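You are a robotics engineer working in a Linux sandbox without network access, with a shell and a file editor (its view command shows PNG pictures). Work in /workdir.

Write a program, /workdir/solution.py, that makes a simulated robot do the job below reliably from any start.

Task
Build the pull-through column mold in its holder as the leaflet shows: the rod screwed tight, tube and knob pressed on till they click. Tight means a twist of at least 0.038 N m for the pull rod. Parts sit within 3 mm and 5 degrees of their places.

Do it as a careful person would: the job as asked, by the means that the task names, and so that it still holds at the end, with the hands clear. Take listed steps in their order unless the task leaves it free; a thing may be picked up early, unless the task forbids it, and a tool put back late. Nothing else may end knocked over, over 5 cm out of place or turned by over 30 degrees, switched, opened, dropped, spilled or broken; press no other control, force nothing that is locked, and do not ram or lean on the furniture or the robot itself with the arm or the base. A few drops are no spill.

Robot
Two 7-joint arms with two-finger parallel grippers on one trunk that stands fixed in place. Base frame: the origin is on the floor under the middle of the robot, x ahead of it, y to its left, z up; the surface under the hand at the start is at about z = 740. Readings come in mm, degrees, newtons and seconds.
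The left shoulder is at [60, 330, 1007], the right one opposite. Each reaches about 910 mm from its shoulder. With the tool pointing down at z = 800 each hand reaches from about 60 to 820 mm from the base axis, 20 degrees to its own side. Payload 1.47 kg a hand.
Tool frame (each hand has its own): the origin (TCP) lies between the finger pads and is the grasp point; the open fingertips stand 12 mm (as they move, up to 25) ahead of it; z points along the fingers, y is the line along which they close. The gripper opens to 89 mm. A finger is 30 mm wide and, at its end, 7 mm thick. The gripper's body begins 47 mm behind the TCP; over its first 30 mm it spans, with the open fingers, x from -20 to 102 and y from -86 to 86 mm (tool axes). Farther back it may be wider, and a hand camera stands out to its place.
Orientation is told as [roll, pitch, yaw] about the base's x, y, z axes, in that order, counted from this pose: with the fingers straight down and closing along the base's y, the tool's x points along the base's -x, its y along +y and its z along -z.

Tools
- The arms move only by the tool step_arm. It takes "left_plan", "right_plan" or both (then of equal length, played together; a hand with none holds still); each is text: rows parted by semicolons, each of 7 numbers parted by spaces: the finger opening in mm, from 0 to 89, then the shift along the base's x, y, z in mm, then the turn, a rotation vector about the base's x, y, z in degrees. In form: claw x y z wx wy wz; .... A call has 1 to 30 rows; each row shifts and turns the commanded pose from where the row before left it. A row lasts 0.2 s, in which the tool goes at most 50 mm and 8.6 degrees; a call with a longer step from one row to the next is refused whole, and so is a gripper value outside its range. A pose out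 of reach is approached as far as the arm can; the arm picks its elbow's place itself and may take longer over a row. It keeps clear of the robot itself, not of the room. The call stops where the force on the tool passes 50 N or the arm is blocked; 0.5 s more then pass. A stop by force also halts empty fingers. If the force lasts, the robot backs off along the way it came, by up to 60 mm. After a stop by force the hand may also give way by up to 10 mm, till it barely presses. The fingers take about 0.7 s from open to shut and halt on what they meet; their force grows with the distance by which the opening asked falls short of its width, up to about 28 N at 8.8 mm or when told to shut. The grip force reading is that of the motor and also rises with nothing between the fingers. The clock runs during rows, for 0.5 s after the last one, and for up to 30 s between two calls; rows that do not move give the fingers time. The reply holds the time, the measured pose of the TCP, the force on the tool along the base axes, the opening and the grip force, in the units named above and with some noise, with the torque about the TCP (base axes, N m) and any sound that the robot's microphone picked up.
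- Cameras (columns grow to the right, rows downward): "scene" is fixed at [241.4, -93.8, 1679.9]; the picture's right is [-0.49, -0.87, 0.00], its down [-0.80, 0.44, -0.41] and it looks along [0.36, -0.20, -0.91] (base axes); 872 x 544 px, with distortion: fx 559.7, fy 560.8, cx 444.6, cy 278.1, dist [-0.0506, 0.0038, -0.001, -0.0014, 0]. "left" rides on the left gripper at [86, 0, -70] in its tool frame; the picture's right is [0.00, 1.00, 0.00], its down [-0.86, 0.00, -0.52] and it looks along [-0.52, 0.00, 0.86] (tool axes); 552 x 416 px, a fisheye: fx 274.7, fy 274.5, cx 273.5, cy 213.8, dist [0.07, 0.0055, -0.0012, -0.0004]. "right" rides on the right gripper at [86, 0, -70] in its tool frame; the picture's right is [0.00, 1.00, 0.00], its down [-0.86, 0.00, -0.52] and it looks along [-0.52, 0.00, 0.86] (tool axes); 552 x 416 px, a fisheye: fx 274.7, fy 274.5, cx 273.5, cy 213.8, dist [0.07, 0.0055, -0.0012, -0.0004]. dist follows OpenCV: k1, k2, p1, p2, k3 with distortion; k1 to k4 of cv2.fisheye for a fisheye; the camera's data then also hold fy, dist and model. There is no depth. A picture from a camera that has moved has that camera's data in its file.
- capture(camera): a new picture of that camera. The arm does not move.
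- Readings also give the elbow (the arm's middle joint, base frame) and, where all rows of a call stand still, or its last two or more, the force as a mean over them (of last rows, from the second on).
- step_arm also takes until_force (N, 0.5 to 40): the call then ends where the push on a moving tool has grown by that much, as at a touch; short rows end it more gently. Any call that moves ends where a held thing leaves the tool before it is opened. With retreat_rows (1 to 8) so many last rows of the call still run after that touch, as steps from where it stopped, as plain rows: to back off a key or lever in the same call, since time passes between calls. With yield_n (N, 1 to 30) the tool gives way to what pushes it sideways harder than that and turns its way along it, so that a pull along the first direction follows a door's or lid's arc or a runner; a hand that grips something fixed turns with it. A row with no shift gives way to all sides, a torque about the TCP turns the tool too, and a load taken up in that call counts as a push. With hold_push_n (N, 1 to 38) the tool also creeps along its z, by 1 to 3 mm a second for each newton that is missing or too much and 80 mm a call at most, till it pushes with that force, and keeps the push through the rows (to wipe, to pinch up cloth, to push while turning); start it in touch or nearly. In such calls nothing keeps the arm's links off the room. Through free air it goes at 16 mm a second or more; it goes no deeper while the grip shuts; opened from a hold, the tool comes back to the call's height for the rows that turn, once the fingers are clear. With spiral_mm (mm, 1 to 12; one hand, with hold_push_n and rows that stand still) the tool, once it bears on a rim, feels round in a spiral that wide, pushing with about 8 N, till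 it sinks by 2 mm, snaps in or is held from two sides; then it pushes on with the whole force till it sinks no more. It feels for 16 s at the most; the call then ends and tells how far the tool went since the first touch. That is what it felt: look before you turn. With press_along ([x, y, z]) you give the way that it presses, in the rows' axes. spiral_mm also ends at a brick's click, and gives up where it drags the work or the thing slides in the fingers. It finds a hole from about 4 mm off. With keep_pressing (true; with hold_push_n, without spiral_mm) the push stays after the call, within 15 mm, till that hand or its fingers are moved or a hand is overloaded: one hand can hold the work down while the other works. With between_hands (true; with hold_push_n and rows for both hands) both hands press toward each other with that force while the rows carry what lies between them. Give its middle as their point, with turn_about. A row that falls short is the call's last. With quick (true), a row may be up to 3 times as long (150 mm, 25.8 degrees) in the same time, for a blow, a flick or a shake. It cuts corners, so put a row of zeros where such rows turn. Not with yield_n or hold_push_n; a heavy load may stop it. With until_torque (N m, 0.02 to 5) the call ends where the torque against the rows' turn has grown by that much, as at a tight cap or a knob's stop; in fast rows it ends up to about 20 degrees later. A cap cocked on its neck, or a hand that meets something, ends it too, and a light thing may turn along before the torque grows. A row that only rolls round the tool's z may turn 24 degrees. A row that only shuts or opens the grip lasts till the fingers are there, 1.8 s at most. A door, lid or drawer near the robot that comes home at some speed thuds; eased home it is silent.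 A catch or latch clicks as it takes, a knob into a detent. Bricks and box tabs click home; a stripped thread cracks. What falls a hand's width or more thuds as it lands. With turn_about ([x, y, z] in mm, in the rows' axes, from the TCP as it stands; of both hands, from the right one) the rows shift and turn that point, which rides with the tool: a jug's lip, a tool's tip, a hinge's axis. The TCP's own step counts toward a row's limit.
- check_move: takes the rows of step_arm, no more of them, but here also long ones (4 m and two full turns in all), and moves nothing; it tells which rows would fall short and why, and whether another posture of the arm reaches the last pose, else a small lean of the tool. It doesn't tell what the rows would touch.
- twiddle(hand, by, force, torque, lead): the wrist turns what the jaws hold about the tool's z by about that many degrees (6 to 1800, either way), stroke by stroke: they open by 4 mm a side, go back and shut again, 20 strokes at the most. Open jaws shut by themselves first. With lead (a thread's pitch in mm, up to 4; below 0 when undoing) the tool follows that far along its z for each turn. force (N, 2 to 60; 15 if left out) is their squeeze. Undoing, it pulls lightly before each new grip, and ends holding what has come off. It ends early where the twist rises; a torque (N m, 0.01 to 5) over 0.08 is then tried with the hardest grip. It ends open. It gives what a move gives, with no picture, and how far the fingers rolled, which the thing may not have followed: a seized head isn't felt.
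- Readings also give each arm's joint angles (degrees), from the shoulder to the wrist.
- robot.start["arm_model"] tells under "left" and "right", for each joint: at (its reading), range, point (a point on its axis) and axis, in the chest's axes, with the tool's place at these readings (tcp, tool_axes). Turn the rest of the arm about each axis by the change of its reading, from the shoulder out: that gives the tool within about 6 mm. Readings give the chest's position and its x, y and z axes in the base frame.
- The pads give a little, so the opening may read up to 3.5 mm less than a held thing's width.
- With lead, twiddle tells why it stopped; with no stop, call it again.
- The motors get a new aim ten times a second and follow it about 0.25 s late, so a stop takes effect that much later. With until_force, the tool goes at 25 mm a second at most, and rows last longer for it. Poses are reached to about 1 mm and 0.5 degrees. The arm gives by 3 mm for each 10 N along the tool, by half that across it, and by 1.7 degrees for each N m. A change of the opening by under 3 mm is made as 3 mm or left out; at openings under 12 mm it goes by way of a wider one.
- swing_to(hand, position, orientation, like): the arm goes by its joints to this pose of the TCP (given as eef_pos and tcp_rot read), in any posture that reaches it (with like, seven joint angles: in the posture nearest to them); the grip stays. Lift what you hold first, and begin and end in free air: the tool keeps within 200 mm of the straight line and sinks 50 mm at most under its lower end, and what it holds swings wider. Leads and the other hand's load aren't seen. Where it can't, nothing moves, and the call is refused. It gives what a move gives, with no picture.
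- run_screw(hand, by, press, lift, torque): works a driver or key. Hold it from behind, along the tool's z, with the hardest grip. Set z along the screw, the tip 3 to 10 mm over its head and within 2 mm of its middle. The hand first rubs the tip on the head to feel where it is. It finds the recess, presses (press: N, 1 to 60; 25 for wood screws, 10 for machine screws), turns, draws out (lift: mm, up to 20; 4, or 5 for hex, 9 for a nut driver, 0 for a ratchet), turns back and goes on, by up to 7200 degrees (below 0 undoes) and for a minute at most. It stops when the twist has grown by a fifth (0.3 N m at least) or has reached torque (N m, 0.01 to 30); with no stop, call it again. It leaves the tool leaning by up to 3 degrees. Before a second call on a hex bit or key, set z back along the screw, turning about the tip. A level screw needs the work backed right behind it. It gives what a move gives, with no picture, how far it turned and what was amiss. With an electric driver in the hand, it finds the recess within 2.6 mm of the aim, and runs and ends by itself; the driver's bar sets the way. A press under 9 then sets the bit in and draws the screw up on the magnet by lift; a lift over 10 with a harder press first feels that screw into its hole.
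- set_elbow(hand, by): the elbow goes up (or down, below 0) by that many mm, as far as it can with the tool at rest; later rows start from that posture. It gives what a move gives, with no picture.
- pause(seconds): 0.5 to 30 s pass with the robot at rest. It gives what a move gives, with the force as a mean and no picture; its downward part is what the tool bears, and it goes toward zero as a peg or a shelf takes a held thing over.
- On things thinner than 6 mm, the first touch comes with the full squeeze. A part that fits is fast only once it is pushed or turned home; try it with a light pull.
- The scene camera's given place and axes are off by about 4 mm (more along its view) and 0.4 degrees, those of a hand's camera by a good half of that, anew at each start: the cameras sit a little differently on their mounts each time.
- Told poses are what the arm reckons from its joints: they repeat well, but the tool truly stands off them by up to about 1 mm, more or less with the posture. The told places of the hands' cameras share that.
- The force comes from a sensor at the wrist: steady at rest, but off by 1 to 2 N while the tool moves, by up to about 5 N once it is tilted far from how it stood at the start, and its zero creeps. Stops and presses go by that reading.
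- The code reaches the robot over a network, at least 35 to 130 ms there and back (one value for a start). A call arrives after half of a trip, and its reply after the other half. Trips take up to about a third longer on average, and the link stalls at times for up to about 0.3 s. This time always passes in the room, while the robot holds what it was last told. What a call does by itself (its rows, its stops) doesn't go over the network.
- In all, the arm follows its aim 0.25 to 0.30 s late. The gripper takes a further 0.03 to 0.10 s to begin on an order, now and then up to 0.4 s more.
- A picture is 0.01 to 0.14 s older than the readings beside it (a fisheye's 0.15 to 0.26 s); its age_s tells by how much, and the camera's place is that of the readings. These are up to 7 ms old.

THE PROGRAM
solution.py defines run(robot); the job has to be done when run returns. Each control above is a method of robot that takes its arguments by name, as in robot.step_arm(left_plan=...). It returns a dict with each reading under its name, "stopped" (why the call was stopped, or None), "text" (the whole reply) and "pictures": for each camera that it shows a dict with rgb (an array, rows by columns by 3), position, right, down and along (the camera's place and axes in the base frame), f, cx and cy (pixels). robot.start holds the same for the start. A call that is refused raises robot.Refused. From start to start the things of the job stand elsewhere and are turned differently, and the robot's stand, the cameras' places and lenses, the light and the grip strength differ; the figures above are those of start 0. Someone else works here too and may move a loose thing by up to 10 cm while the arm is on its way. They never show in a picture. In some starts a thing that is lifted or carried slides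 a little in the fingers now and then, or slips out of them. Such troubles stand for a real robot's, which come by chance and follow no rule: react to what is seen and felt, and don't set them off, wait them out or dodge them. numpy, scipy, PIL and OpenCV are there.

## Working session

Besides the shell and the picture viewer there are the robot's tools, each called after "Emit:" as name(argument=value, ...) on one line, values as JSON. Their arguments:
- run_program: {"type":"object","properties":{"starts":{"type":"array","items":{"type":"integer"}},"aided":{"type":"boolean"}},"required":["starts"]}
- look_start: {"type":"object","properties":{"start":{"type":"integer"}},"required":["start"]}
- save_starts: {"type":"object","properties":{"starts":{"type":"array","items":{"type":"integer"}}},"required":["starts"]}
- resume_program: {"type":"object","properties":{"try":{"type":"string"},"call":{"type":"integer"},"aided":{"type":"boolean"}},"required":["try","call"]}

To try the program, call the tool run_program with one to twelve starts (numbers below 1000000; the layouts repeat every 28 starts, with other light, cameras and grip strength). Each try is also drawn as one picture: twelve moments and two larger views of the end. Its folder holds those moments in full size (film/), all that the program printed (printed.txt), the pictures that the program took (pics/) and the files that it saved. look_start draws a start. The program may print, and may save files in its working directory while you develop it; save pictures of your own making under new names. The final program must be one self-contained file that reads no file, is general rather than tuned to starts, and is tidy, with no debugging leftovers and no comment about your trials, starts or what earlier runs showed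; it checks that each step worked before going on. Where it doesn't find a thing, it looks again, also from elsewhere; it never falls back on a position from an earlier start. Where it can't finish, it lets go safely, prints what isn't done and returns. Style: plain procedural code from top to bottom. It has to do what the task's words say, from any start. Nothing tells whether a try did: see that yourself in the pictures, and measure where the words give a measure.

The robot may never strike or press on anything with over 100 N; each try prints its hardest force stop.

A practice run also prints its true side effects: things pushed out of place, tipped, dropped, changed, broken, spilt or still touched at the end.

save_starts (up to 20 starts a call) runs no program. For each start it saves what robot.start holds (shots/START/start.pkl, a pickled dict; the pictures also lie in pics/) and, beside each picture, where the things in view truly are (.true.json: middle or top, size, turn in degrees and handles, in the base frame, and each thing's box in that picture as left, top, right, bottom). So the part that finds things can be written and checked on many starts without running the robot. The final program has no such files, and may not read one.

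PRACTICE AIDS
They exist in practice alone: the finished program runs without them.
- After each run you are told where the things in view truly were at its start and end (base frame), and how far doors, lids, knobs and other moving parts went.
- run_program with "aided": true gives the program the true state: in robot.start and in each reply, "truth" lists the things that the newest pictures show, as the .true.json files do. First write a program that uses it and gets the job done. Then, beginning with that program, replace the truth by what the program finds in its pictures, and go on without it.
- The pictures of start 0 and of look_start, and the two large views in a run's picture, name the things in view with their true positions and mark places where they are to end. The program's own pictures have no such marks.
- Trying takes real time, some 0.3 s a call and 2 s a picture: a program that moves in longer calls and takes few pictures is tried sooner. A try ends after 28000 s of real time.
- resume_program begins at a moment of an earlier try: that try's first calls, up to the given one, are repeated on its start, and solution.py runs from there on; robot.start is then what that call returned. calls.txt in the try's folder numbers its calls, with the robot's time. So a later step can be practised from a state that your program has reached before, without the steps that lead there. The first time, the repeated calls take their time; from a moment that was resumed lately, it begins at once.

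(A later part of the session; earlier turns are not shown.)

```bash
cd /workdir && ./mk.sh v.py p.py t.py dev.py && python -c "import ast;ast.parse(open('solution.py').read())" && echo ok; cat summ.py; cat rep.py; sed -n 303,325p v.py
```

```text
ok
import sys,glob,re
for d in sorted(glob.glob(f'/workdir/runs/{sys.argv[1]}*'),key=lambda d:int(d.split('start')[1])):
    L=[l.rstrip().split(' ',2) for l in open(d+'/log.txt')];out=[];k_=0;f=''
    for l in L:
        n,k=l[:2];r=l[2] if len(l)>2 else ''
        if k=='feel': k_+=1
        elif k=='press': f=re.findall(r'\[(.*?)\]',r)[1].split()[2][:-3]
        elif k=='seated': out.append(r.split()[0]+':%d/%.1f'%(k_,float(r.split()[1])));k_=0
        elif k=='MISHAP': out.append(f'<<{n} {r}>>') if 'slipped' not in r else out.append(f'<<{n} slip>>')
        elif k=='STOP' and 'twist at' not in r and 'left the tool' not in r: out.append(f'<{n} STOP {r[:90]}>')
        elif k=='HEARD': out.append('*'+r+f);f=''
        elif k in('bump','CRASH','DROP'): out.append(f'<{n} {k} {r}>')
        elif k=='load':
            v=[list(map(float,x.split())) for x in re.findall(r'\[(.*?)\]',r)]
            if max(map(abs,v[0]))>1.5 or max(map(abs,v[1]))>1.5 or float(r.split()[-1])<.4: out.append(f'<{n} load {r}>')
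    print(d.split('_')[-1],L[-1][0],' '.join(out))
"""offline access to a recorded run: state(run, n) restores what the program knew"""
from off import *
def records(d):
    R=[];f=open(f'/workdir/runs/{d}'+'/rec.pkl','rb')
    try:
        while True: R.append(pickle.load(f))
    except EOFError: return R
class End(BaseException): pass
class Fake:
    class Refused(Exception): pass
    def __init__(s,R,upto): s.R=R;s.start=R[0][2];s.n=0;s.upto=upto
    def __getattr__(s,k):
        def call(**kw):
            if s.n>=min(s.upto,len(s.R)-1): raise End('end')
            if s.R[s.n+1][0]!=k: raise End(f'diverged at {s.n+1}: {k} vs {s.R[s.n+1][0]}')
            s.n+=1;return s.R[s.n][2]
        return call
def replay(d,upto=10**6):
    try: run(Fake(records(d),upto))
    except End as e: print(e)
def view_at(R,n):
    note(R[n-1][2]);v=dict(R[n][2]['pictures']['right'],tool=now.tool,opening=now.opening);develop(v);return v
def zoom(v,poses,name,half=None):
    c=silhouette(v,name,poses[name]);return overlay(v,poses,c=(c.max(0)+c.min(0))/2,half=half or np.ptp(c,axis=0).max()*.65+10,others=poses)
def detail(v,name,pose,c,half,others={},size=600):
    z=size/2/half;M=np.array([[z,0,size/2-z*c[0]],[0,z,size/2-z*c[1]]]);im=cv2.warpAffine(bright(v),M,(size,size),flags=cv2.INTER_CUBIC)
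    P=to_camera(v)@pose;pt,al=edges_in_view(v,name,P,{k:w for k,w in others.items() if k!=name})
    if len(pt):
        f,ac,cl,ln=match_edges(v,apply(P,pt),al@P[:3,:3].T,1.5)
        for u,g,a,k in zip(project(v,apply(P,pt)),f,ac,cl):
            cv2.circle(im,tuple(np.round((M[:,:2]@u+M[:,2])*16).astype(int)),20,(0,255,0) if k>.5 and abs((u-g)@a)<.9 else (0,0,255) if k>.5 else (255,0,0),-1,cv2.LINE_AA,4)
    return im
from res import snaps
def restore(d,n,fn=None):
    st=[s for s in snaps(d) if s[0]==n and fn in (None,s[1])][0][3]
    now.__dict__.update(pickle.loads(pickle.dumps(st)))
    if hasattr(now,'grip'): now.grip=Grip(*now.grip)
def caps(R,a,b):
    n0=R[0][1].get('n',0);return [n for n in range(a,b+1) if 0<n-n0<len(R) and R[n-n0][0]=='capture']
def view_at(R,n):
    n-=R[0][1].get('n',0);note(R[n-1][2]);v=dict(R[n][2]['pictures']['right'],tool=now.tool,opening=now.opening);develop(v);return v

def truth_at(R,n):
    n-=R[0][1].get('n',0);T={}
    for k in range(max(n-18,0),n+1):
        t=R[k][2].get('truth')
        for x in (t['things'] if isinstance(t,dict) else t or []): T[x['name']]=x
    return T
def stock(d,n,R=None):
    R=R or records(d);restore(d,n,'take_stock');C=caps(R,1,n);C=C if len(C)==9 else C[-6:]
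    return [view_at(R,c) for c in C],truth_at(R,n)
def crop(v,p,half=60,size=400):
    c=pixels(v,np.array(p,float));z=size/2/half
    return cv2.warpAffine(bright(v),np.array([[z,0,size/2-z*c[0]],[0,z,size/2-z*c[1]]]),(size,size),flags=cv2.INTER_CUBIC)
    good = clear * (np.abs(miss) < 0.9)
    np.add.at(lengths, owner, np.c_[good, 1 - good] * length[:, None])
    return numbers, lengths


def fit(name, pose, views, leeway, axes=np.eye(4), others=None, reaches=(6, 4, 2, 1.5, 1.5)):
    """Fit a thing's pose to pictures, with leeway along and about some axes through its middle.

    Returns the pose, the share of its edges that fit, and their length less half of those that do not,
    counted in lengths of its outline.
    """
    pivot = axes.copy()
    pivot[:3, 3] = middle_of(name, pose)
    cameras = [to_camera(view) for view in views]
    others = {other: where for other, where in (now.poses if others is None else others).items() if other != name}

    def moved(numbers):
        return pivot @ frame(numbers[:3], numbers[3:]) @ inv(pivot) @ pose

    numbers, lengths = align([(view, name, others) for view in views],
                             lambda numbers: np.array(cameras) @ moved(numbers), leeway, reaches)
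    pose = moved(numbers)
    good, bad = lengths.sum(0)
```

Emit:
run_program(starts=[15,16,17,18,19,20,21,22,23,24,25,26])

```text
start 15: the program ran to its end; ended at 776 s after 393 calls; force stops 0; side effects: none; picture: runs/027_start15/film.png
truly, at the start (base frame, mm): foot cup middle [550.0, -171.0, 752.0], turned -78.0 degrees; pattern screen middle [614.0, -266.0, 750.0], turned 10.0 degrees; guide lid middle [488.0, -284.0, 748.0], turned 12.0 degrees; pouring cone middle [489.0, -650.0, 762.0], turned 118.0 degrees; pull rod middle [615.0, -535.0, 821.0], turned 119.0 degrees; square tube middle [488.0, -405.0, 765.0], turned -35.0 degrees; pull knob middle [466.0, -510.0, 751.0], turned -110.0 degrees; dripper middle [483.0, -40.0, 752.0], turned 90.0 degrees; bottle cap middle [543.0, -70.0, 755.0], turned 90.0 degrees; dripper middle [483.0, 20.0, 752.0], turned 90.0 degrees; dripper middle [483.0, 80.0, 752.0], turned 90.0 degrees; bottle cap middle [608.0, -70.0, 755.0], turned 90.0 degrees; bottle cap middle [673.0, -70.0, 755.0], turned 90.0 degrees; rosemary scent bottle middle [498.0, 295.0, 788.0], turned -87.0 degrees; parts block middle [630.0, -563.0, 755.0], turned -61.0 degrees
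truly, at the end (base frame, mm): foot cup middle [589.0, -380.0, 762.0], turned -90.0 degrees; pattern screen middle [589.0, -380.0, 765.0], turned 1.0 degrees; guide lid middle [588.0, -379.0, 861.0], turned 0.0 degrees; pouring cone middle [589.0, -380.0, 877.0], turned 126.0 degrees; pull rod middle [589.0, -380.0, 843.0], turned 137.0 degrees; square tube middle [589.0, -380.0, 809.0], turned -90.0 degrees; pull knob middle [589.0, -380.0, 921.0], turned -118.0 degrees; column mold leaflet middle [844.0, -386.0, 873.0], turned -92.0 degrees; parts block middle [630.0, -563.0, 755.0], turned -61.0 degrees; rosemary scent bottle middle [498.0, 295.0, 788.0], turned -87.0 degrees; notched rail middle [473.0, 505.0, 750.0], turned -90.0 degrees; spearmint scent bottle middle [588.0, 315.0, 788.0], turned -86.0 degrees; notched rail middle [525.0, 505.0, 750.0], turned -90.0 degrees; bottle cap middle [608.0, -70.0, 755.0], turned 90.0 degrees; bottle cap middle [543.0, -70.0, 755.0], turned 90.0 degrees; bottle cap middle [673.0, -70.0, 755.0], turned 90.0 degrees
Mishap: the rod is not to be seen in its seat.
The column mold is built.

start 16: the program ran to its end; ended at 614 s after 301 calls; force stops 0; side effects: none; picture: runs/027_start16/film.png
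truly, at the start (base frame, mm): foot cup middle [684.0, -145.0, 752.0], turned -48.0 degrees; pattern screen middle [703.0, -241.0, 750.0], turned -70.0 degrees; guide lid middle [484.0, -247.0, 748.0], turned -151.0 degrees; pouring cone middle [410.0, -343.0, 762.0], turned 153.0 degrees; pull rod middle [594.0, -459.0, 821.0], turned 120.0 degrees; square tube middle [473.0, -105.0, 765.0], turned 55.0 degrees; pull knob middle [711.0, -353.0, 751.0], turned 127.0 degrees; dripper middle [483.0, 60.0, 752.0], turned 90.0 degrees; bottle cap middle [543.0, 30.0, 755.0], turned 90.0 degrees; dripper middle [483.0, 120.0, 752.0], turned 90.0 degrees; bottle cap middle [608.0, 30.0, 755.0], turned 90.0 degrees; dripper middle [483.0, 180.0, 752.0], turned 90.0 degrees; bottle cap middle [673.0, 30.0, 755.0], turned 90.0 degrees; parts block middle [610.0, -487.0, 755.0], turned -60.0 degrees
truly, at the end (base frame, mm): foot cup middle [589.0, -280.0, 762.0], turned -90.0 degrees; pattern screen middle [589.0, -280.0, 765.0], turned 1.0 degrees; guide lid middle [588.0, -280.0, 861.0], turned -180.0 degrees; pouring cone middle [589.0, -280.0, 877.0], turned 161.0 degrees; pull rod middle [589.0, -280.0, 843.0], turned 117.0 degrees; square tube middle [589.0, -280.0, 809.0], turned 90.0 degrees; pull knob middle [589.0, -280.0, 921.0], turned 179.0 degrees; rosemary scent bottle middle [498.0, 395.0, 788.0], turned -87.0 degrees; parts block middle [610.0, -487.0, 755.0], turned -60.0 degrees; column mold leaflet middle [880.0, -278.0, 873.0], turned -88.0 degrees; spearmint scent bottle middle [588.0, 415.0, 788.0], turned -86.0 degrees; dripper middle [483.0, 180.0, 752.0], turned 90.0 degrees; bottle cap middle [608.0, 30.0, 755.0], turned 90.0 degrees; bottle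 cap middle [543.0, 30.0, 755.0], turned 90.0 degrees; notched rail middle [473.0, 605.0, 750.0], turned -90.0 degrees; bottle cap middle [673.0, 30.0, 755.0], turned 90.0 degrees
The column mold is built.

start 17: the program ran to its end; ended at 608 s after 287 calls; force stops 0; side effects: none; picture: runs/027_start17/film.png
truly, at the start (base frame, mm): foot cup middle [590.0, -112.0, 752.0], turned -3.0 degrees; pattern screen middle [714.0, -108.0, 750.0], turned -129.0 degrees; guide lid middle [796.0, -246.0, 748.0], turned 25.0 degrees; pouring cone middle [576.0, -557.0, 762.0], turned 133.0 degrees; pull rod middle [704.0, -435.0, 821.0], turned 84.0 degrees; square tube middle [747.0, -371.0, 765.0], turned -93.0 degrees; pull knob middle [613.0, -360.0, 751.0], turned -159.0 degrees; dripper middle [583.0, 60.0, 752.0], turned 90.0 degrees; dripper middle [583.0, 120.0, 752.0], turned 90.0 degrees; bottle cap middle [643.0, 30.0, 755.0], turned 90.0 degrees; dripper middle [583.0, 180.0, 752.0], turned 90.0 degrees; parts block middle [700.0, -466.0, 755.0], turned -96.0 degrees; bottle cap middle [708.0, 30.0, 755.0], turned 90.0 degrees; bottle cap middle [773.0, 30.0, 755.0], turned 90.0 degrees
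truly, at the end (base frame, mm): foot cup middle [688.0, -280.0, 762.0], turned 0.0 degrees; pattern screen middle [688.0, -280.0, 765.0], turned -89.0 degrees; guide lid middle [688.0, -280.0, 861.0], turned 0.0 degrees; pouring cone middle [689.0, -280.0, 877.0], turned 136.0 degrees; pull rod middle [688.0, -280.0, 843.0], turned 84.0 degrees; square tube middle [688.0, -280.0, 809.0], turned -90.0 degrees; pull knob middle [688.0, -280.0, 921.0], turned -154.0 degrees; parts block middle [700.0, -466.0, 755.0], turned -96.0 degrees; column mold leaflet middle [959.0, -254.0, 873.0], turned -88.0 degrees; rosemary scent bottle middle [598.0, 395.0, 788.0], turned -87.0 degrees; bottle cap middle [708.0, 30.0, 755.0], turned 90.0 degrees; bottle cap middle [643.0, 30.0, 755.0], turned 90.0 degrees; bottle cap middle [773.0, 30.0, 755.0], turned 90.0 degrees; spearmint scent bottle middle [688.0, 415.0, 788.0], turned -86.0 degrees
The column mold is built.

start 18: the program ran to its end; ended at 735 s after 489 calls; force stops 0; side effects: none; picture: runs/027_start18/film.png
truly, at the start (base frame, mm): foot cup middle [453.0, -224.0, 752.0], turned 124.0 degrees; pattern screen middle [679.0, -196.0, 750.0], turned -80.0 degrees; guide lid middle [419.0, -417.0, 748.0], turned 157.0 degrees; pouring cone middle [598.0, -518.0, 762.0], turned 172.0 degrees; pull rod middle [670.0, -336.0, 821.0], turned 64.0 degrees; square tube middle [648.0, -92.0, 765.0], turned -80.0 degrees; pull knob middle [520.0, -470.0, 751.0], turned 83.0 degrees; bottle cap middle [543.0, 30.0, 755.0], turned 90.0 degrees; dripper middle [483.0, 60.0, 752.0], turned 90.0 degrees; dripper middle [483.0, 120.0, 752.0], turned 90.0 degrees; bottle cap middle [608.0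, 30.0, 755.0], turned 90.0 degrees; dripper middle [483.0, 180.0, 752.0], turned 90.0 degrees; bottle cap middle [673.0, 30.0, 755.0], turned 90.0 degrees; parts block middle [656.0, -365.0, 755.0], turned -116.0 degrees
truly, at the end (base frame, mm): foot cup middle [588.0, -279.0, 762.0], turned 90.0 degrees; pattern screen middle [670.0, -338.0, 780.0], turned -82.0 degrees; guide lid middle [419.0, -417.0, 748.0], turned 157.0 degrees; pouring cone middle [598.0, -518.0, 762.0], turned 172.0 degrees; pull rod middle [670.0, -338.0, 864.0], turned 75.0 degrees; square tube middle [648.0, -92.0, 765.0], turned -80.0 degrees; pull knob middle [520.0, -470.0, 751.0], turned 83.0 degrees; parts block middle [656.0, -365.0, 755.0], turned -116.0 degrees; rosemary scent bottle middle [498.0, 395.0, 788.0], turned -87.0 degrees; spearmint scent bottle middle [588.0, 415.0, 788.0], turned -86.0 degrees; column mold leaflet middle [882.0, -280.0, 873.0], turned -90.0 degrees; dripper middle [483.0, 180.0, 752.0], turned 90.0 degrees; notched rail middle [473.0, 605.0, 750.0], turned -90.0 degrees; eucalyptus scent bottle middle [683.0, 385.0, 788.0], turned -96.0 degrees; notched rail middle [525.0, 605.0, 750.0], turned -90.0 degrees; dripper middle [483.0, 120.0, 752.0], turned 90.0 degrees
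Mishap: the rod does not go into its seat.
Mishap: the rod is not to be seen.
Mishap: the rod is not to be seen.
Mishap: the fingers met something on their way to the rod.
Mishap: the fingers met something on their way to the rod.
Mishap: the fingers met something on their way to the rod.
Mishap: the rod is not to be seen.
Not in place: rod, tube, lid, cone, knob

start 19: the program ran to its end; ended at 373 s after 255 calls; force stops 0; side effects: cm screen is still touched; picture: runs/027_start19/film.png
truly, at the start (base frame, mm): foot cup middle [505.0, -47.0, 752.0], turned 153.0 degrees; pattern screen middle [699.0, -485.0, 750.0], turned -57.0 degrees; guide lid middle [446.0, -416.0, 748.0], turned -39.0 degrees; pouring cone middle [684.0, -144.0, 762.0], turned 59.0 degrees; pull rod middle [596.0, -400.0, 821.0], turned 66.0 degrees; square tube middle [410.0, -151.0, 765.0], turned -130.0 degrees; pull knob middle [673.0, -317.0, 751.0], turned -42.0 degrees; parts block middle [583.0, -430.0, 755.0], turned -114.0 degrees; dripper middle [483.0, 60.0, 752.0], turned 90.0 degrees; bottle cap middle [543.0, 30.0, 755.0], turned 90.0 degrees; dripper middle [483.0, 120.0, 752.0], turned 90.0 degrees; bottle cap middle [608.0, 30.0, 755.0], turned 90.0 degrees; dripper middle [483.0, 180.0, 752.0], turned 90.0 degrees; bottle cap middle [673.0, 30.0, 755.0], turned 90.0 degrees
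truly, at the end (base frame, mm): foot cup middle [588.0, -280.0, 762.0], turned -180.0 degrees; pattern screen middle [678.0, -479.0, 797.0], turned -47.0 degrees; guide lid middle [446.0, -416.0, 748.0], turned -39.0 degrees; pouring cone middle [684.0, -144.0, 762.0], turned 59.0 degrees; pull rod middle [687.0, -507.0, 822.0], turned 10.0 degrees; square tube middle [410.0, -151.0, 765.0], turned -130.0 degrees; pull knob middle [673.0, -317.0, 751.0], turned -42.0 degrees; parts block middle [655.0, -500.0, 755.0], turned 171.0 degrees; column mold leaflet middle [880.0, -271.0, 873.0], turned -88.0 degrees; rosemary scent bottle middle [498.0, 395.0, 788.0], turned -87.0 degrees; spearmint scent bottle middle [588.0, 415.0, 788.0], turned -86.0 degrees; dripper middle [483.0, 180.0, 752.0], turned 90.0 degrees; notched rail middle [473.0, 605.0, 750.0], turned -90.0 degrees; eucalyptus scent bottle middle [683.0, 385.0, 788.0], turned -96.0 degrees; notched rail middle [525.0, 605.0, 750.0], turned -90.0 degrees; dripper middle [483.0, 120.0, 752.0], turned 90.0 degrees
Mishap: the screen has slid too far in the fingers.
Mishap: the hand did not get where it should.
Mishap: the hand did not get where it should.
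Mishap: the hand did not get where it should.
Mishap: the hand did not get where it should.
Mishap: the hand did not get where it should.
Mishap: the hand did not get where it should.
Mishap: the hand did not get where it should.
Not in place: screen, rod, tube, lid, cone, knob

start 20: the program ran to its end; ended at 665 s after 334 calls; force stops 0; side effects: none; picture: runs/027_start20/film.png
truly, at the start (base frame, mm): foot cup middle [452.0, -251.0, 752.0], turned 145.0 degrees; pattern screen middle [622.0, -81.0, 750.0], turned -89.0 degrees; guide lid middle [436.0, -484.0, 748.0], turned 3.0 degrees; pouring cone middle [751.0, -413.0, 757.0], turned 107.0 degrees; pull rod middle [653.0, -377.0, 821.0], turned 100.0 degrees; square tube middle [701.0, -160.0, 765.0], turned -123.0 degrees; pull knob middle [479.0, -384.0, 751.0], turned -126.0 degrees; parts block middle [659.0, -409.0, 755.0], turned -80.0 degrees; dripper middle [483.0, 60.0, 752.0], turned 90.0 degrees; bottle cap middle [543.0, 30.0, 755.0], turned 90.0 degrees; dripper middle [483.0, 120.0, 752.0], turned 90.0 degrees; bottle cap middle [608.0, 30.0, 755.0], turned 90.0 degrees; dripper middle [483.0, 180.0, 752.0], turned 90.0 degrees; bottle cap middle [673.0, 30.0, 755.0], turned 90.0 degrees
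truly, at the end (base frame, mm): foot cup middle [589.0, -280.0, 762.0], turned -180.0 degrees; pattern screen middle [589.0, -280.0, 765.0], turned -89.0 degrees; guide lid middle [588.0, -280.0, 861.0], turned 0.0 degrees; pouring cone middle [589.0, -280.0, 877.0], turned -5.0 degrees; pull rod middle [589.0, -280.0, 843.0], turned 101.0 degrees; square tube middle [589.0, -280.0, 809.0], turned 90.0 degrees; pull knob middle [589.0, -280.0, 921.0], turned -119.0 degrees; parts block middle [659.0, -409.0, 755.0], turned -80.0 degrees; rosemary scent bottle middle [498.0, 395.0, 788.0], turned -87.0 degrees; column mold leaflet middle [882.0, -280.0, 873.0], turned -90.0 degrees; spearmint scent bottle middle [588.0, 415.0, 788.0], turned -86.0 degrees; dripper middle [483.0, 180.0, 752.0], turned 90.0 degrees; bottle cap middle [608.0, 30.0, 755.0], turned 90.0 degrees; bottle cap middle [543.0, 30.0, 755.0], turned 90.0 degrees; notched rail middle [473.0, 605.0, 750.0], turned -90.0 degrees; bottle cap middle [673.0, 30.0, 755.0], turned 90.0 degrees
The column mold is built.

start 21: the program ran to its end; ended at 608 s after 287 calls; force stops 0; side effects: none; picture: runs/027_start21/film.png
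truly, at the start (base frame, mm): foot cup middle [447.0, -311.0, 752.0], turned 84.0 degrees; pattern screen middle [709.0, -257.0, 750.0], turned -110.0 degrees; guide lid middle [664.0, -136.0, 748.0], turned -76.0 degrees; pouring cone middle [517.0, -306.0, 757.0], turned 61.0 degrees; pull rod middle [531.0, -372.0, 821.0], turned 95.0 degrees; square tube middle [431.0, -55.0, 765.0], turned -41.0 degrees; pull knob middle [502.0, -147.0, 751.0], turned 154.0 degrees; parts block middle [534.0, -404.0, 755.0], turned -85.0 degrees; bottle cap middle [543.0, 30.0, 755.0], turned 90.0 degrees; dripper middle [483.0, 60.0, 752.0], turned 90.0 degrees; dripper middle [483.0, 120.0, 752.0], turned 90.0 degrees; bottle cap middle [608.0, 30.0, 755.0], turned 90.0 degrees; dripper middle [483.0, 180.0, 752.0], turned 90.0 degrees; bottle cap middle [673.0, 30.0, 755.0], turned 90.0 degrees
truly, at the end (base frame, mm): foot cup middle [588.0, -280.0, 762.0], turned 90.0 degrees; pattern screen middle [589.0, -280.0, 765.0], turned -179.0 degrees; guide lid middle [588.0, -280.0, 861.0], turned -90.0 degrees; pouring cone middle [589.0, -280.0, 877.0], turned -18.0 degrees; pull rod middle [589.0, -280.0, 843.0], turned 99.0 degrees; square tube middle [588.0, -280.0, 809.0], turned -90.0 degrees; pull knob middle [589.0, -280.0, 921.0], turned 154.0 degrees; parts block middle [534.0, -404.0, 755.0], turned -85.0 degrees; rosemary scent bottle middle [498.0, 395.0, 788.0], turned -87.0 degrees; column mold leaflet middle [875.0, -306.0, 873.0], turned -90.0 degrees; spearmint scent bottle middle [588.0, 415.0, 788.0], turned -86.0 degrees; dripper middle [483.0, 180.0, 752.0], turned 90.0 degrees; bottle cap middle [608.0, 30.0, 755.0], turned 90.0 degrees; bottle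 cap middle [543.0, 30.0, 755.0], turned 90.0 degrees; notched rail middle [473.0, 605.0, 750.0], turned -90.0 degrees; bottle cap middle [673.0, 30.0, 755.0], turned 90.0 degrees
The column mold is built.

start 22: the program ran to its end; ended at 429 s after 313 calls; force stops 0; side effects: cm screen is still touched; picture: runs/027_start22/film.png
truly, at the start (base frame, mm): foot cup middle [424.0, -317.0, 752.0], turned 82.0 degrees; pattern screen middle [646.0, -142.0, 750.0], turned -68.0 degrees; guide lid middle [503.0, -453.0, 748.0], turned -37.0 degrees; pouring cone middle [696.0, -462.0, 762.0], turned -135.0 degrees; pull rod middle [646.0, -426.0, 821.0], turned 70.0 degrees; square tube middle [484.0, -56.0, 765.0], turned -89.0 degrees; pull knob middle [460.0, -530.0, 751.0], turned 78.0 degrees; dripper middle [483.0, 60.0, 752.0], turned 90.0 degrees; bottle cap middle [543.0, 30.0, 755.0], turned 90.0 degrees; dripper middle [483.0, 120.0, 752.0], turned 90.0 degrees; bottle cap middle [608.0, 30.0, 755.0], turned 90.0 degrees; dripper middle [483.0, 180.0, 752.0], turned 90.0 degrees; parts block middle [635.0, -456.0, 755.0], turned -110.0 degrees; bottle cap middle [673.0, 30.0, 755.0], turned 90.0 degrees
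truly, at the end (base frame, mm): foot cup middle [588.0, -280.0, 762.0], turned 90.0 degrees; pattern screen middle [630.0, -147.0, 794.0], turned -55.0 degrees; guide lid middle [503.0, -453.0, 748.0], turned -37.0 degrees; pouring cone middle [696.0, -462.0, 762.0], turned -135.0 degrees; pull rod middle [646.0, -426.0, 821.0], turned 70.0 degrees; square tube middle [484.0, -56.0, 765.0], turned -89.0 degrees; pull knob middle [460.0, -530.0, 751.0], turned 78.0 degrees; bottle cap middle [608.0, 30.0, 755.0], turned 90.0 degrees; bottle cap middle [673.0, 30.0, 755.0], turned 90.0 degrees; bottle cap middle [543.0, 30.0, 755.0], turned 90.0 degrees; column mold leaflet middle [883.0, -256.0, 873.0], turned -90.0 degrees; dripper middle [483.0, 60.0, 752.0], turned 90.0 degrees; dripper middle [483.0, 120.0, 752.0], turned 90.0 degrees; parts block middle [635.0, -456.0, 755.0], turned -110.0 degrees; rosemary scent bottle middle [498.0, 395.0, 788.0], turned -87.0 degrees; dripper middle [483.0, 180.0, 752.0], turned 90.0 degrees
Mishap: the screen does not go into its seat.
Mishap: the hand did not get where it should.
Mishap: the hand did not get where it should.
Mishap: the hand did not get where it should.
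Mishap: the hand did not get where it should.
Mishap: the hand did not get where it should.
Mishap: the hand did not get where it should.
Mishap: the hand did not get where it should.
Not in place: screen, rod, tube, lid, cone, knob

start 23: the program ran to its end; ended at 771 s after 551 calls; force stops 0; side effects: none; picture: runs/027_start23/film.png
truly, at the start (base frame, mm): foot cup middle [653.0, -274.0, 752.0], turned 82.0 degrees; pattern screen middle [549.0, -191.0, 750.0], turned 166.0 degrees; guide lid middle [436.0, -334.0, 748.0], turned 154.0 degrees; pouring cone middle [525.0, -315.0, 762.0], turned 109.0 degrees; pull rod middle [573.0, -534.0, 821.0], turned 112.0 degrees; square tube middle [707.0, -376.0, 765.0], turned -178.0 degrees; pull knob middle [488.0, -423.0, 751.0], turned 10.0 degrees; dripper middle [483.0, -40.0, 752.0], turned 90.0 degrees; dripper middle [483.0, 20.0, 752.0], turned 90.0 degrees; bottle cap middle [543.0, -70.0, 755.0], turned 90.0 degrees; dripper middle [483.0, 80.0, 752.0], turned 90.0 degrees; bottle cap middle [608.0, -70.0, 755.0], turned 90.0 degrees; bottle cap middle [673.0, -70.0, 755.0], turned 90.0 degrees; parts block middle [585.0, -563.0, 755.0], turned -68.0 degrees; rosemary scent bottle middle [498.0, 295.0, 788.0], turned -87.0 degrees
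truly, at the end (base frame, mm): foot cup middle [588.0, -380.0, 762.0], turned 90.0 degrees; pattern screen middle [561.0, -529.0, 750.0], turned -160.0 degrees; guide lid middle [436.0, -334.0, 748.0], turned 154.0 degrees; pouring cone middle [525.0, -315.0, 762.0], turned 109.0 degrees; pull rod middle [561.0, -529.0, 834.0], turned 105.0 degrees; square tube middle [707.0, -376.0, 765.0], turned -178.0 degrees; pull knob middle [488.0, -423.0, 751.0], turned 10.0 degrees; parts block middle [593.0, -593.0, 755.0], turned -70.0 degrees; column mold leaflet middle [882.0, -380.0, 873.0], turned -90.0 degrees; rosemary scent bottle middle [498.0, 295.0, 788.0], turned -87.0 degrees; notched rail middle [473.0, 505.0, 750.0], turned -90.0 degrees; spearmint scent bottle middle [588.0, 315.0, 788.0], turned -86.0 degrees; notched rail middle [525.0, 505.0, 750.0], turned -90.0 degrees; light slat middle [498.0, 628.0, 749.0], turned 0.0 degrees
Mishap: the rod does not go into its seat.
Mishap: the rod is not to be seen.
Mishap: the rod is not to be seen.
Mishap: the rod is no longer where it was.
Mishap: the rod is not to be seen.
Mishap: the rod is not to be seen.
Mishap: the rod is not to be seen.
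Not in place: rod, tube, lid, cone, knob

start 24: the program ran to its end; ended at 722 s after 318 calls; force stops 0; side effects: none; picture: runs/027_start24/film.png
truly, at the start (base frame, mm): foot cup middle [458.0, -207.0, 752.0], turned 125.0 degrees; pattern screen middle [665.0, -389.0, 750.0], turned 70.0 degrees; guide lid middle [389.0, -429.0, 748.0], turned -86.0 degrees; pouring cone middle [570.0, -282.0, 772.0], turned -91.0 degrees; pull rod middle [586.0, -419.0, 821.0], turned 92.0 degrees; square tube middle [559.0, -80.0, 765.0], turned 126.0 degrees; pull knob middle [697.0, -273.0, 751.0], turned -81.0 degrees; bottle cap middle [543.0, 30.0, 755.0], turned 90.0 degrees; dripper middle [483.0, 60.0, 752.0], turned 90.0 degrees; dripper middle [483.0, 120.0, 752.0], turned 90.0 degrees; bottle cap middle [608.0, 30.0, 755.0], turned 90.0 degrees; parts block middle [587.0, -451.0, 755.0], turned -88.0 degrees; dripper middle [483.0, 180.0, 752.0], turned 90.0 degrees; bottle cap middle [673.0, 30.0, 755.0], turned 90.0 degrees
truly, at the end (base frame, mm): foot cup middle [588.0, -280.0, 762.0], turned 90.0 degrees; pattern screen middle [589.0, -280.0, 765.0], turned 91.0 degrees; guide lid middle [588.0, -280.0, 861.0], turned -90.0 degrees; pouring cone middle [588.0, -280.0, 877.0], turned 92.0 degrees; pull rod middle [589.0, -280.0, 843.0], turned 94.0 degrees; square tube middle [588.0, -280.0, 809.0], turned 90.0 degrees; pull knob middle [589.0, -280.0, 921.0], turned -137.0 degrees; parts block middle [587.0, -451.0, 755.0], turned -88.0 degrees; rosemary scent bottle middle [498.0, 395.0, 788.0], turned -87.0 degrees; column mold leaflet middle [860.0, -319.0, 873.0], turned -93.0 degrees; spearmint scent bottle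 middle [588.0, 415.0, 788.0], turned -86.0 degrees; dripper middle [483.0, 180.0, 752.0], turned 90.0 degrees; bottle cap middle [608.0, 30.0, 755.0], turned 90.0 degrees; bottle cap middle [543.0, 30.0, 755.0], turned 90.0 degrees; notched rail middle [473.0, 605.0, 750.0], turned -90.0 degrees; bottle cap middle [673.0, 30.0, 755.0], turned 90.0 degrees
Mishap: the cone is no longer where it was.
The column mold is built.

start 25: the program ran to its end; ended at 633 s after 311 calls; force stops 0; side effects: none; picture: runs/027_start25/film.png
truly, at the start (base frame, mm): foot cup middle [667.0, -139.0, 752.0], turned 34.0 degrees; pattern screen middle [491.0, -254.0, 750.0], turned 32.0 degrees; guide lid middle [651.0, -400.0, 748.0], turned -74.0 degrees; pouring cone middle [571.0, -337.0, 762.0], turned 47.0 degrees; pull rod middle [784.0, -409.0, 821.0], turned 124.0 degrees; square tube middle [797.0, -169.0, 765.0], turned -2.0 degrees; pull knob middle [623.0, -230.0, 751.0], turned 6.0 degrees; dripper middle [583.0, 60.0, 752.0], turned 90.0 degrees; dripper middle [583.0, 120.0, 752.0], turned 90.0 degrees; bottle cap middle [643.0, 30.0, 755.0], turned 90.0 degrees; dripper middle [583.0, 180.0, 752.0], turned 90.0 degrees; bottle cap middle [708.0, 30.0, 755.0], turned 90.0 degrees; bottle cap middle [773.0, 30.0, 755.0], turned 90.0 degrees; parts block middle [802.0, -436.0, 755.0], turned -56.0 degrees
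truly, at the end (base frame, mm): foot cup middle [689.0, -280.0, 762.0], turned 0.0 degrees; pattern screen middle [689.0, -280.0, 765.0], turned 1.0 degrees; guide lid middle [689.0, -280.0, 861.0], turned -90.0 degrees; pouring cone middle [688.0, -279.0, 877.0], turned 41.0 degrees; pull rod middle [689.0, -280.0, 843.0], turned 126.0 degrees; square tube middle [689.0, -280.0, 809.0], turned -90.0 degrees; pull knob middle [689.0, -280.0, 921.0], turned 10.0 degrees; parts block middle [802.0, -436.0, 755.0], turned -56.0 degrees; column mold leaflet middle [982.0, -280.0, 873.0], turned -90.0 degrees; rosemary scent bottle middle [598.0, 395.0, 788.0], turned -87.0 degrees; bottle cap middle [708.0, 30.0, 755.0], turned 90.0 degrees; bottle cap middle [643.0, 30.0, 755.0], turned 90.0 degrees; bottle cap middle [773.0, 30.0, 755.0], turned 90.0 degrees; spearmint scent bottle middle [688.0, 415.0, 788.0], turned -86.0 degrees
Mishap: the lid has slipped from the fingers.
The column mold is built.

start 26: the program ran to its end; ended at 858 s after 437 calls; force stops 0; side effects: none; picture: runs/027_start26/film.png
truly, at the start (base frame, mm): foot cup middle [505.0, -410.0, 752.0], turned 3.0 degrees; pattern screen middle [729.0, -231.0, 750.0], turned 121.0 degrees; guide lid middle [659.0, -323.0, 748.0], turned 2.0 degrees; pouring cone middle [696.0, -465.0, 762.0], turned -179.0 degrees; pull rod middle [618.0, -396.0, 821.0], turned 107.0 degrees; square tube middle [377.0, -224.0, 765.0], turned 12.0 degrees; pull knob middle [729.0, -357.0, 751.0], turned -114.0 degrees; dripper middle [483.0, 60.0, 752.0], turned 90.0 degrees; bottle cap middle [543.0, 30.0, 755.0], turned 90.0 degrees; dripper middle [483.0, 120.0, 752.0],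 turned 90.0 degrees; bottle cap middle [608.0, 30.0, 755.0], turned 90.0 degrees; parts block middle [628.0, -427.0, 755.0], turned -73.0 degrees; dripper middle [483.0, 180.0, 752.0], turned 90.0 degrees; bottle cap middle [673.0, 30.0, 755.0], turned 90.0 degrees
truly, at the end (base frame, mm): foot cup middle [588.0, -280.0, 762.0], turned 90.0 degrees; pattern screen middle [588.0, -280.0, 765.0], turned 180.0 degrees; guide lid middle [588.0, -280.0, 861.0], turned -90.0 degrees; pouring cone middle [588.0, -280.0, 877.0], turned -175.0 degrees; pull rod middle [588.0, -280.0, 843.0], turned 107.0 degrees; square tube middle [588.0, -280.0, 809.0], turned -90.0 degrees; pull knob middle [588.0, -280.0, 921.0], turned -56.0 degrees; parts block middle [628.0, -427.0, 755.0], turned -73.0 degrees; rosemary scent bottle middle [498.0, 395.0, 788.0], turned -87.0 degrees; column mold leaflet middle [886.0, -292.0, 873.0], turned -90.0 degrees; spearmint scent bottle middle [588.0, 415.0, 788.0], turned -86.0 degrees; dripper middle [483.0, 180.0, 752.0], turned 90.0 degrees; bottle cap middle [608.0, 30.0, 755.0], turned 90.0 degrees; bottle cap middle [543.0, 30.0, 755.0], turned 90.0 degrees; notched rail middle [473.0, 605.0, 750.0], turned -90.0 degrees; bottle cap middle [673.0, 30.0, 755.0], turned 90.0 degrees
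Mishap: the lid has slipped from the fingers.
Mishap: no grip reaches the lid.
Mishap: the lid has slipped from the fingers.
The column mold is built.
```

```bash
cd /workdir && python summ.py 027
```

```text
start15 392 cup:2/-0.8 screen:4/-0.5 <100 load rod [4.68 -0.61 0.41] [0.21 2.84 -0.00] 0.77> rod:18/-3.8 <<159 the rod is not to be seen in its seat>> rod:1/1.0 tube:3/-0.1 *snap21 <291 load lid [-0.61 -0.11 4.86] [0.10 0.09 -0.08] 0.90> lid:1/-0.7 cone:2/-0.4 knob:1/-0.8
start16 300 cup:2/-0.7 screen:1/-0.1 rod:1/0.1 tube:8/0.4 *snap28 lid:1/-0.4 cone:3/0.2 knob:1/0.2 *snap22
start17 286 cup:1/-1.0 screen:1/-0.4 rod:1/0.0 tube:4/-0.2 *snap18 <193 load lid [0.91 -0.09 3.30] [0.03 6.58 -0.03] 0.84> lid:1/-0.8 cone:1/-0.1 knob:1/0.1 *snap21
start18 488 <46 load cup [-1.17 -0.08 3.55] [0.05 2.73 0.08] 0.54> cup:1/-1.5 screen:3/-0.3 <<341 the rod does not go into its seat>> <<371 the rod is not to be seen>> <<389 the rod is not to be seen>> <414 bump [0.70 -0.31 -7.92] [0.20 0.40 0.60]> <<415 the fingers met something on their way to the rod>> <441 bump [0.17 0.42 -7.98] [0.00 0.20 0.80]> <<442 the fingers met something on their way to the rod>> <468 bump [0.60 0.48 -8.09] [0.40 0.40 0.90]> <<469 the fingers met something on their way to the rod>> <<488 the rod is not to be seen>>
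start19 252 cup:1/-0.3 <66 load screen [0.20 0.06 -0.03] [0.01 0.00 -0.00] 0.39> <73 load screen [3.00 -0.03 -3.67] [0.04 24.67 -0.04] 0.39> <149 load screen [-0.16 0.01 -0.06] [0.00 0.00 -0.00] 0.38> <<227 the screen has slid too far in the fingers>> <<231 the hand did not get where it should>> <<235 the hand did not get where it should>> <<239 the hand did not get where it should>> <<243 the hand did not get where it should>> <<247 the hand did not get where it should>> <<251 the hand did not get where it should>>
start20 333 cup:1/-0.6 screen:3/0.1 rod:1/-0.4 <144 load tube [1.98 0.13 5.07] [-0.08 -1.47 0.13] 0.96> tube:5/-0.0 *snap27 lid:1/-0.5 cone:2/0.8 knob:1/0.4 *snap25
start21 286 cup:1/-0.9 screen:1/-0.1 rod:1/-0.2 tube:1/-1.8 *snap24 lid:1/-0.3 <216 load cone [-1.92 -0.21 0.70] [-0.14 -1.46 -0.14] 0.71> cone:4/0.3 knob:1/0.3 *snap22
start22 310 cup:3/-1.4 <70 load screen [0.08 -0.03 0.04] [-0.02 0.00 0.02] 0.30> <77 load screen [3.88 -0.11 -3.97] [0.05 25.74 -0.04] 0.37> <116 load screen [0.46 0.01 0.18] [0.00 -0.00 -0.00] 0.24> <<285 the screen does not go into its seat>> <<289 the hand did not get where it should>> <<293 the hand did not get where it should>> <<297 the hand did not get where it should>> <<301 the hand did not get where it should>> <<305 the hand did not get where it should>> <<309 the hand did not get where it should>>
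start23 550 cup:1/-0.4 <66 load screen [-0.36 -0.13 -4.18] [0.06 -0.93 0.05] 0.79> screen:2/0.3 <<427 the rod does not go into its seat>> <431 load rod [-27.29 0.30 0.61] [-0.25 -30.50 -0.07] 0.43> <<455 the rod is not to be seen>> <<473 the rod is not to be seen>> <<496 the rod is no longer where it was>> <<514 the rod is not to be seen>> <<532 the rod is not to be seen>> <<550 the rod is not to be seen>>
start24 317 cup:3/-1.1 <<64 the cone is no longer where it was>> screen:2/-0.5 rod:1/-0.1 tube:7/-0.5 *snap14 lid:1/-0.6 cone:2/-0.6 knob:1/0.4 *snap13
start25 310 cup:3/-1.2 screen:1/0.0 rod:1/-0.1 <138 load tube [-4.83 0.10 4.82] [0.28 -2.85 -0.01] 0.90> <143 load tube [2.09 0.06 4.72] [-0.09 -0.51 -0.13] 0.86> tube:1/-0.6 *snap20 <<189 slip>> lid:1/-0.1 cone:1/0.0 knob:1/0.3 *snap17
start26 436 cup:2/-1.1 <73 load screen [-2.90 0.04 -1.08] [0.08 -1.93 -0.02] 0.54> screen:1/-0.1 rod:1/-0.3 <150 load tube [-3.39 0.58 0.34] [-0.39 -0.49 -0.27] 0.72> tube:3/-1.3 *snap29 *thud30 <<195 slip>> <<249 no grip reaches the lid>> <<276 slip>> lid:1/-0.3 <379 load cone [-5.01 0.08 0.01] [-0.24 -6.96 -0.01] 0.65> cone:21/-0.5 knob:1/-0.1 *snap12
```

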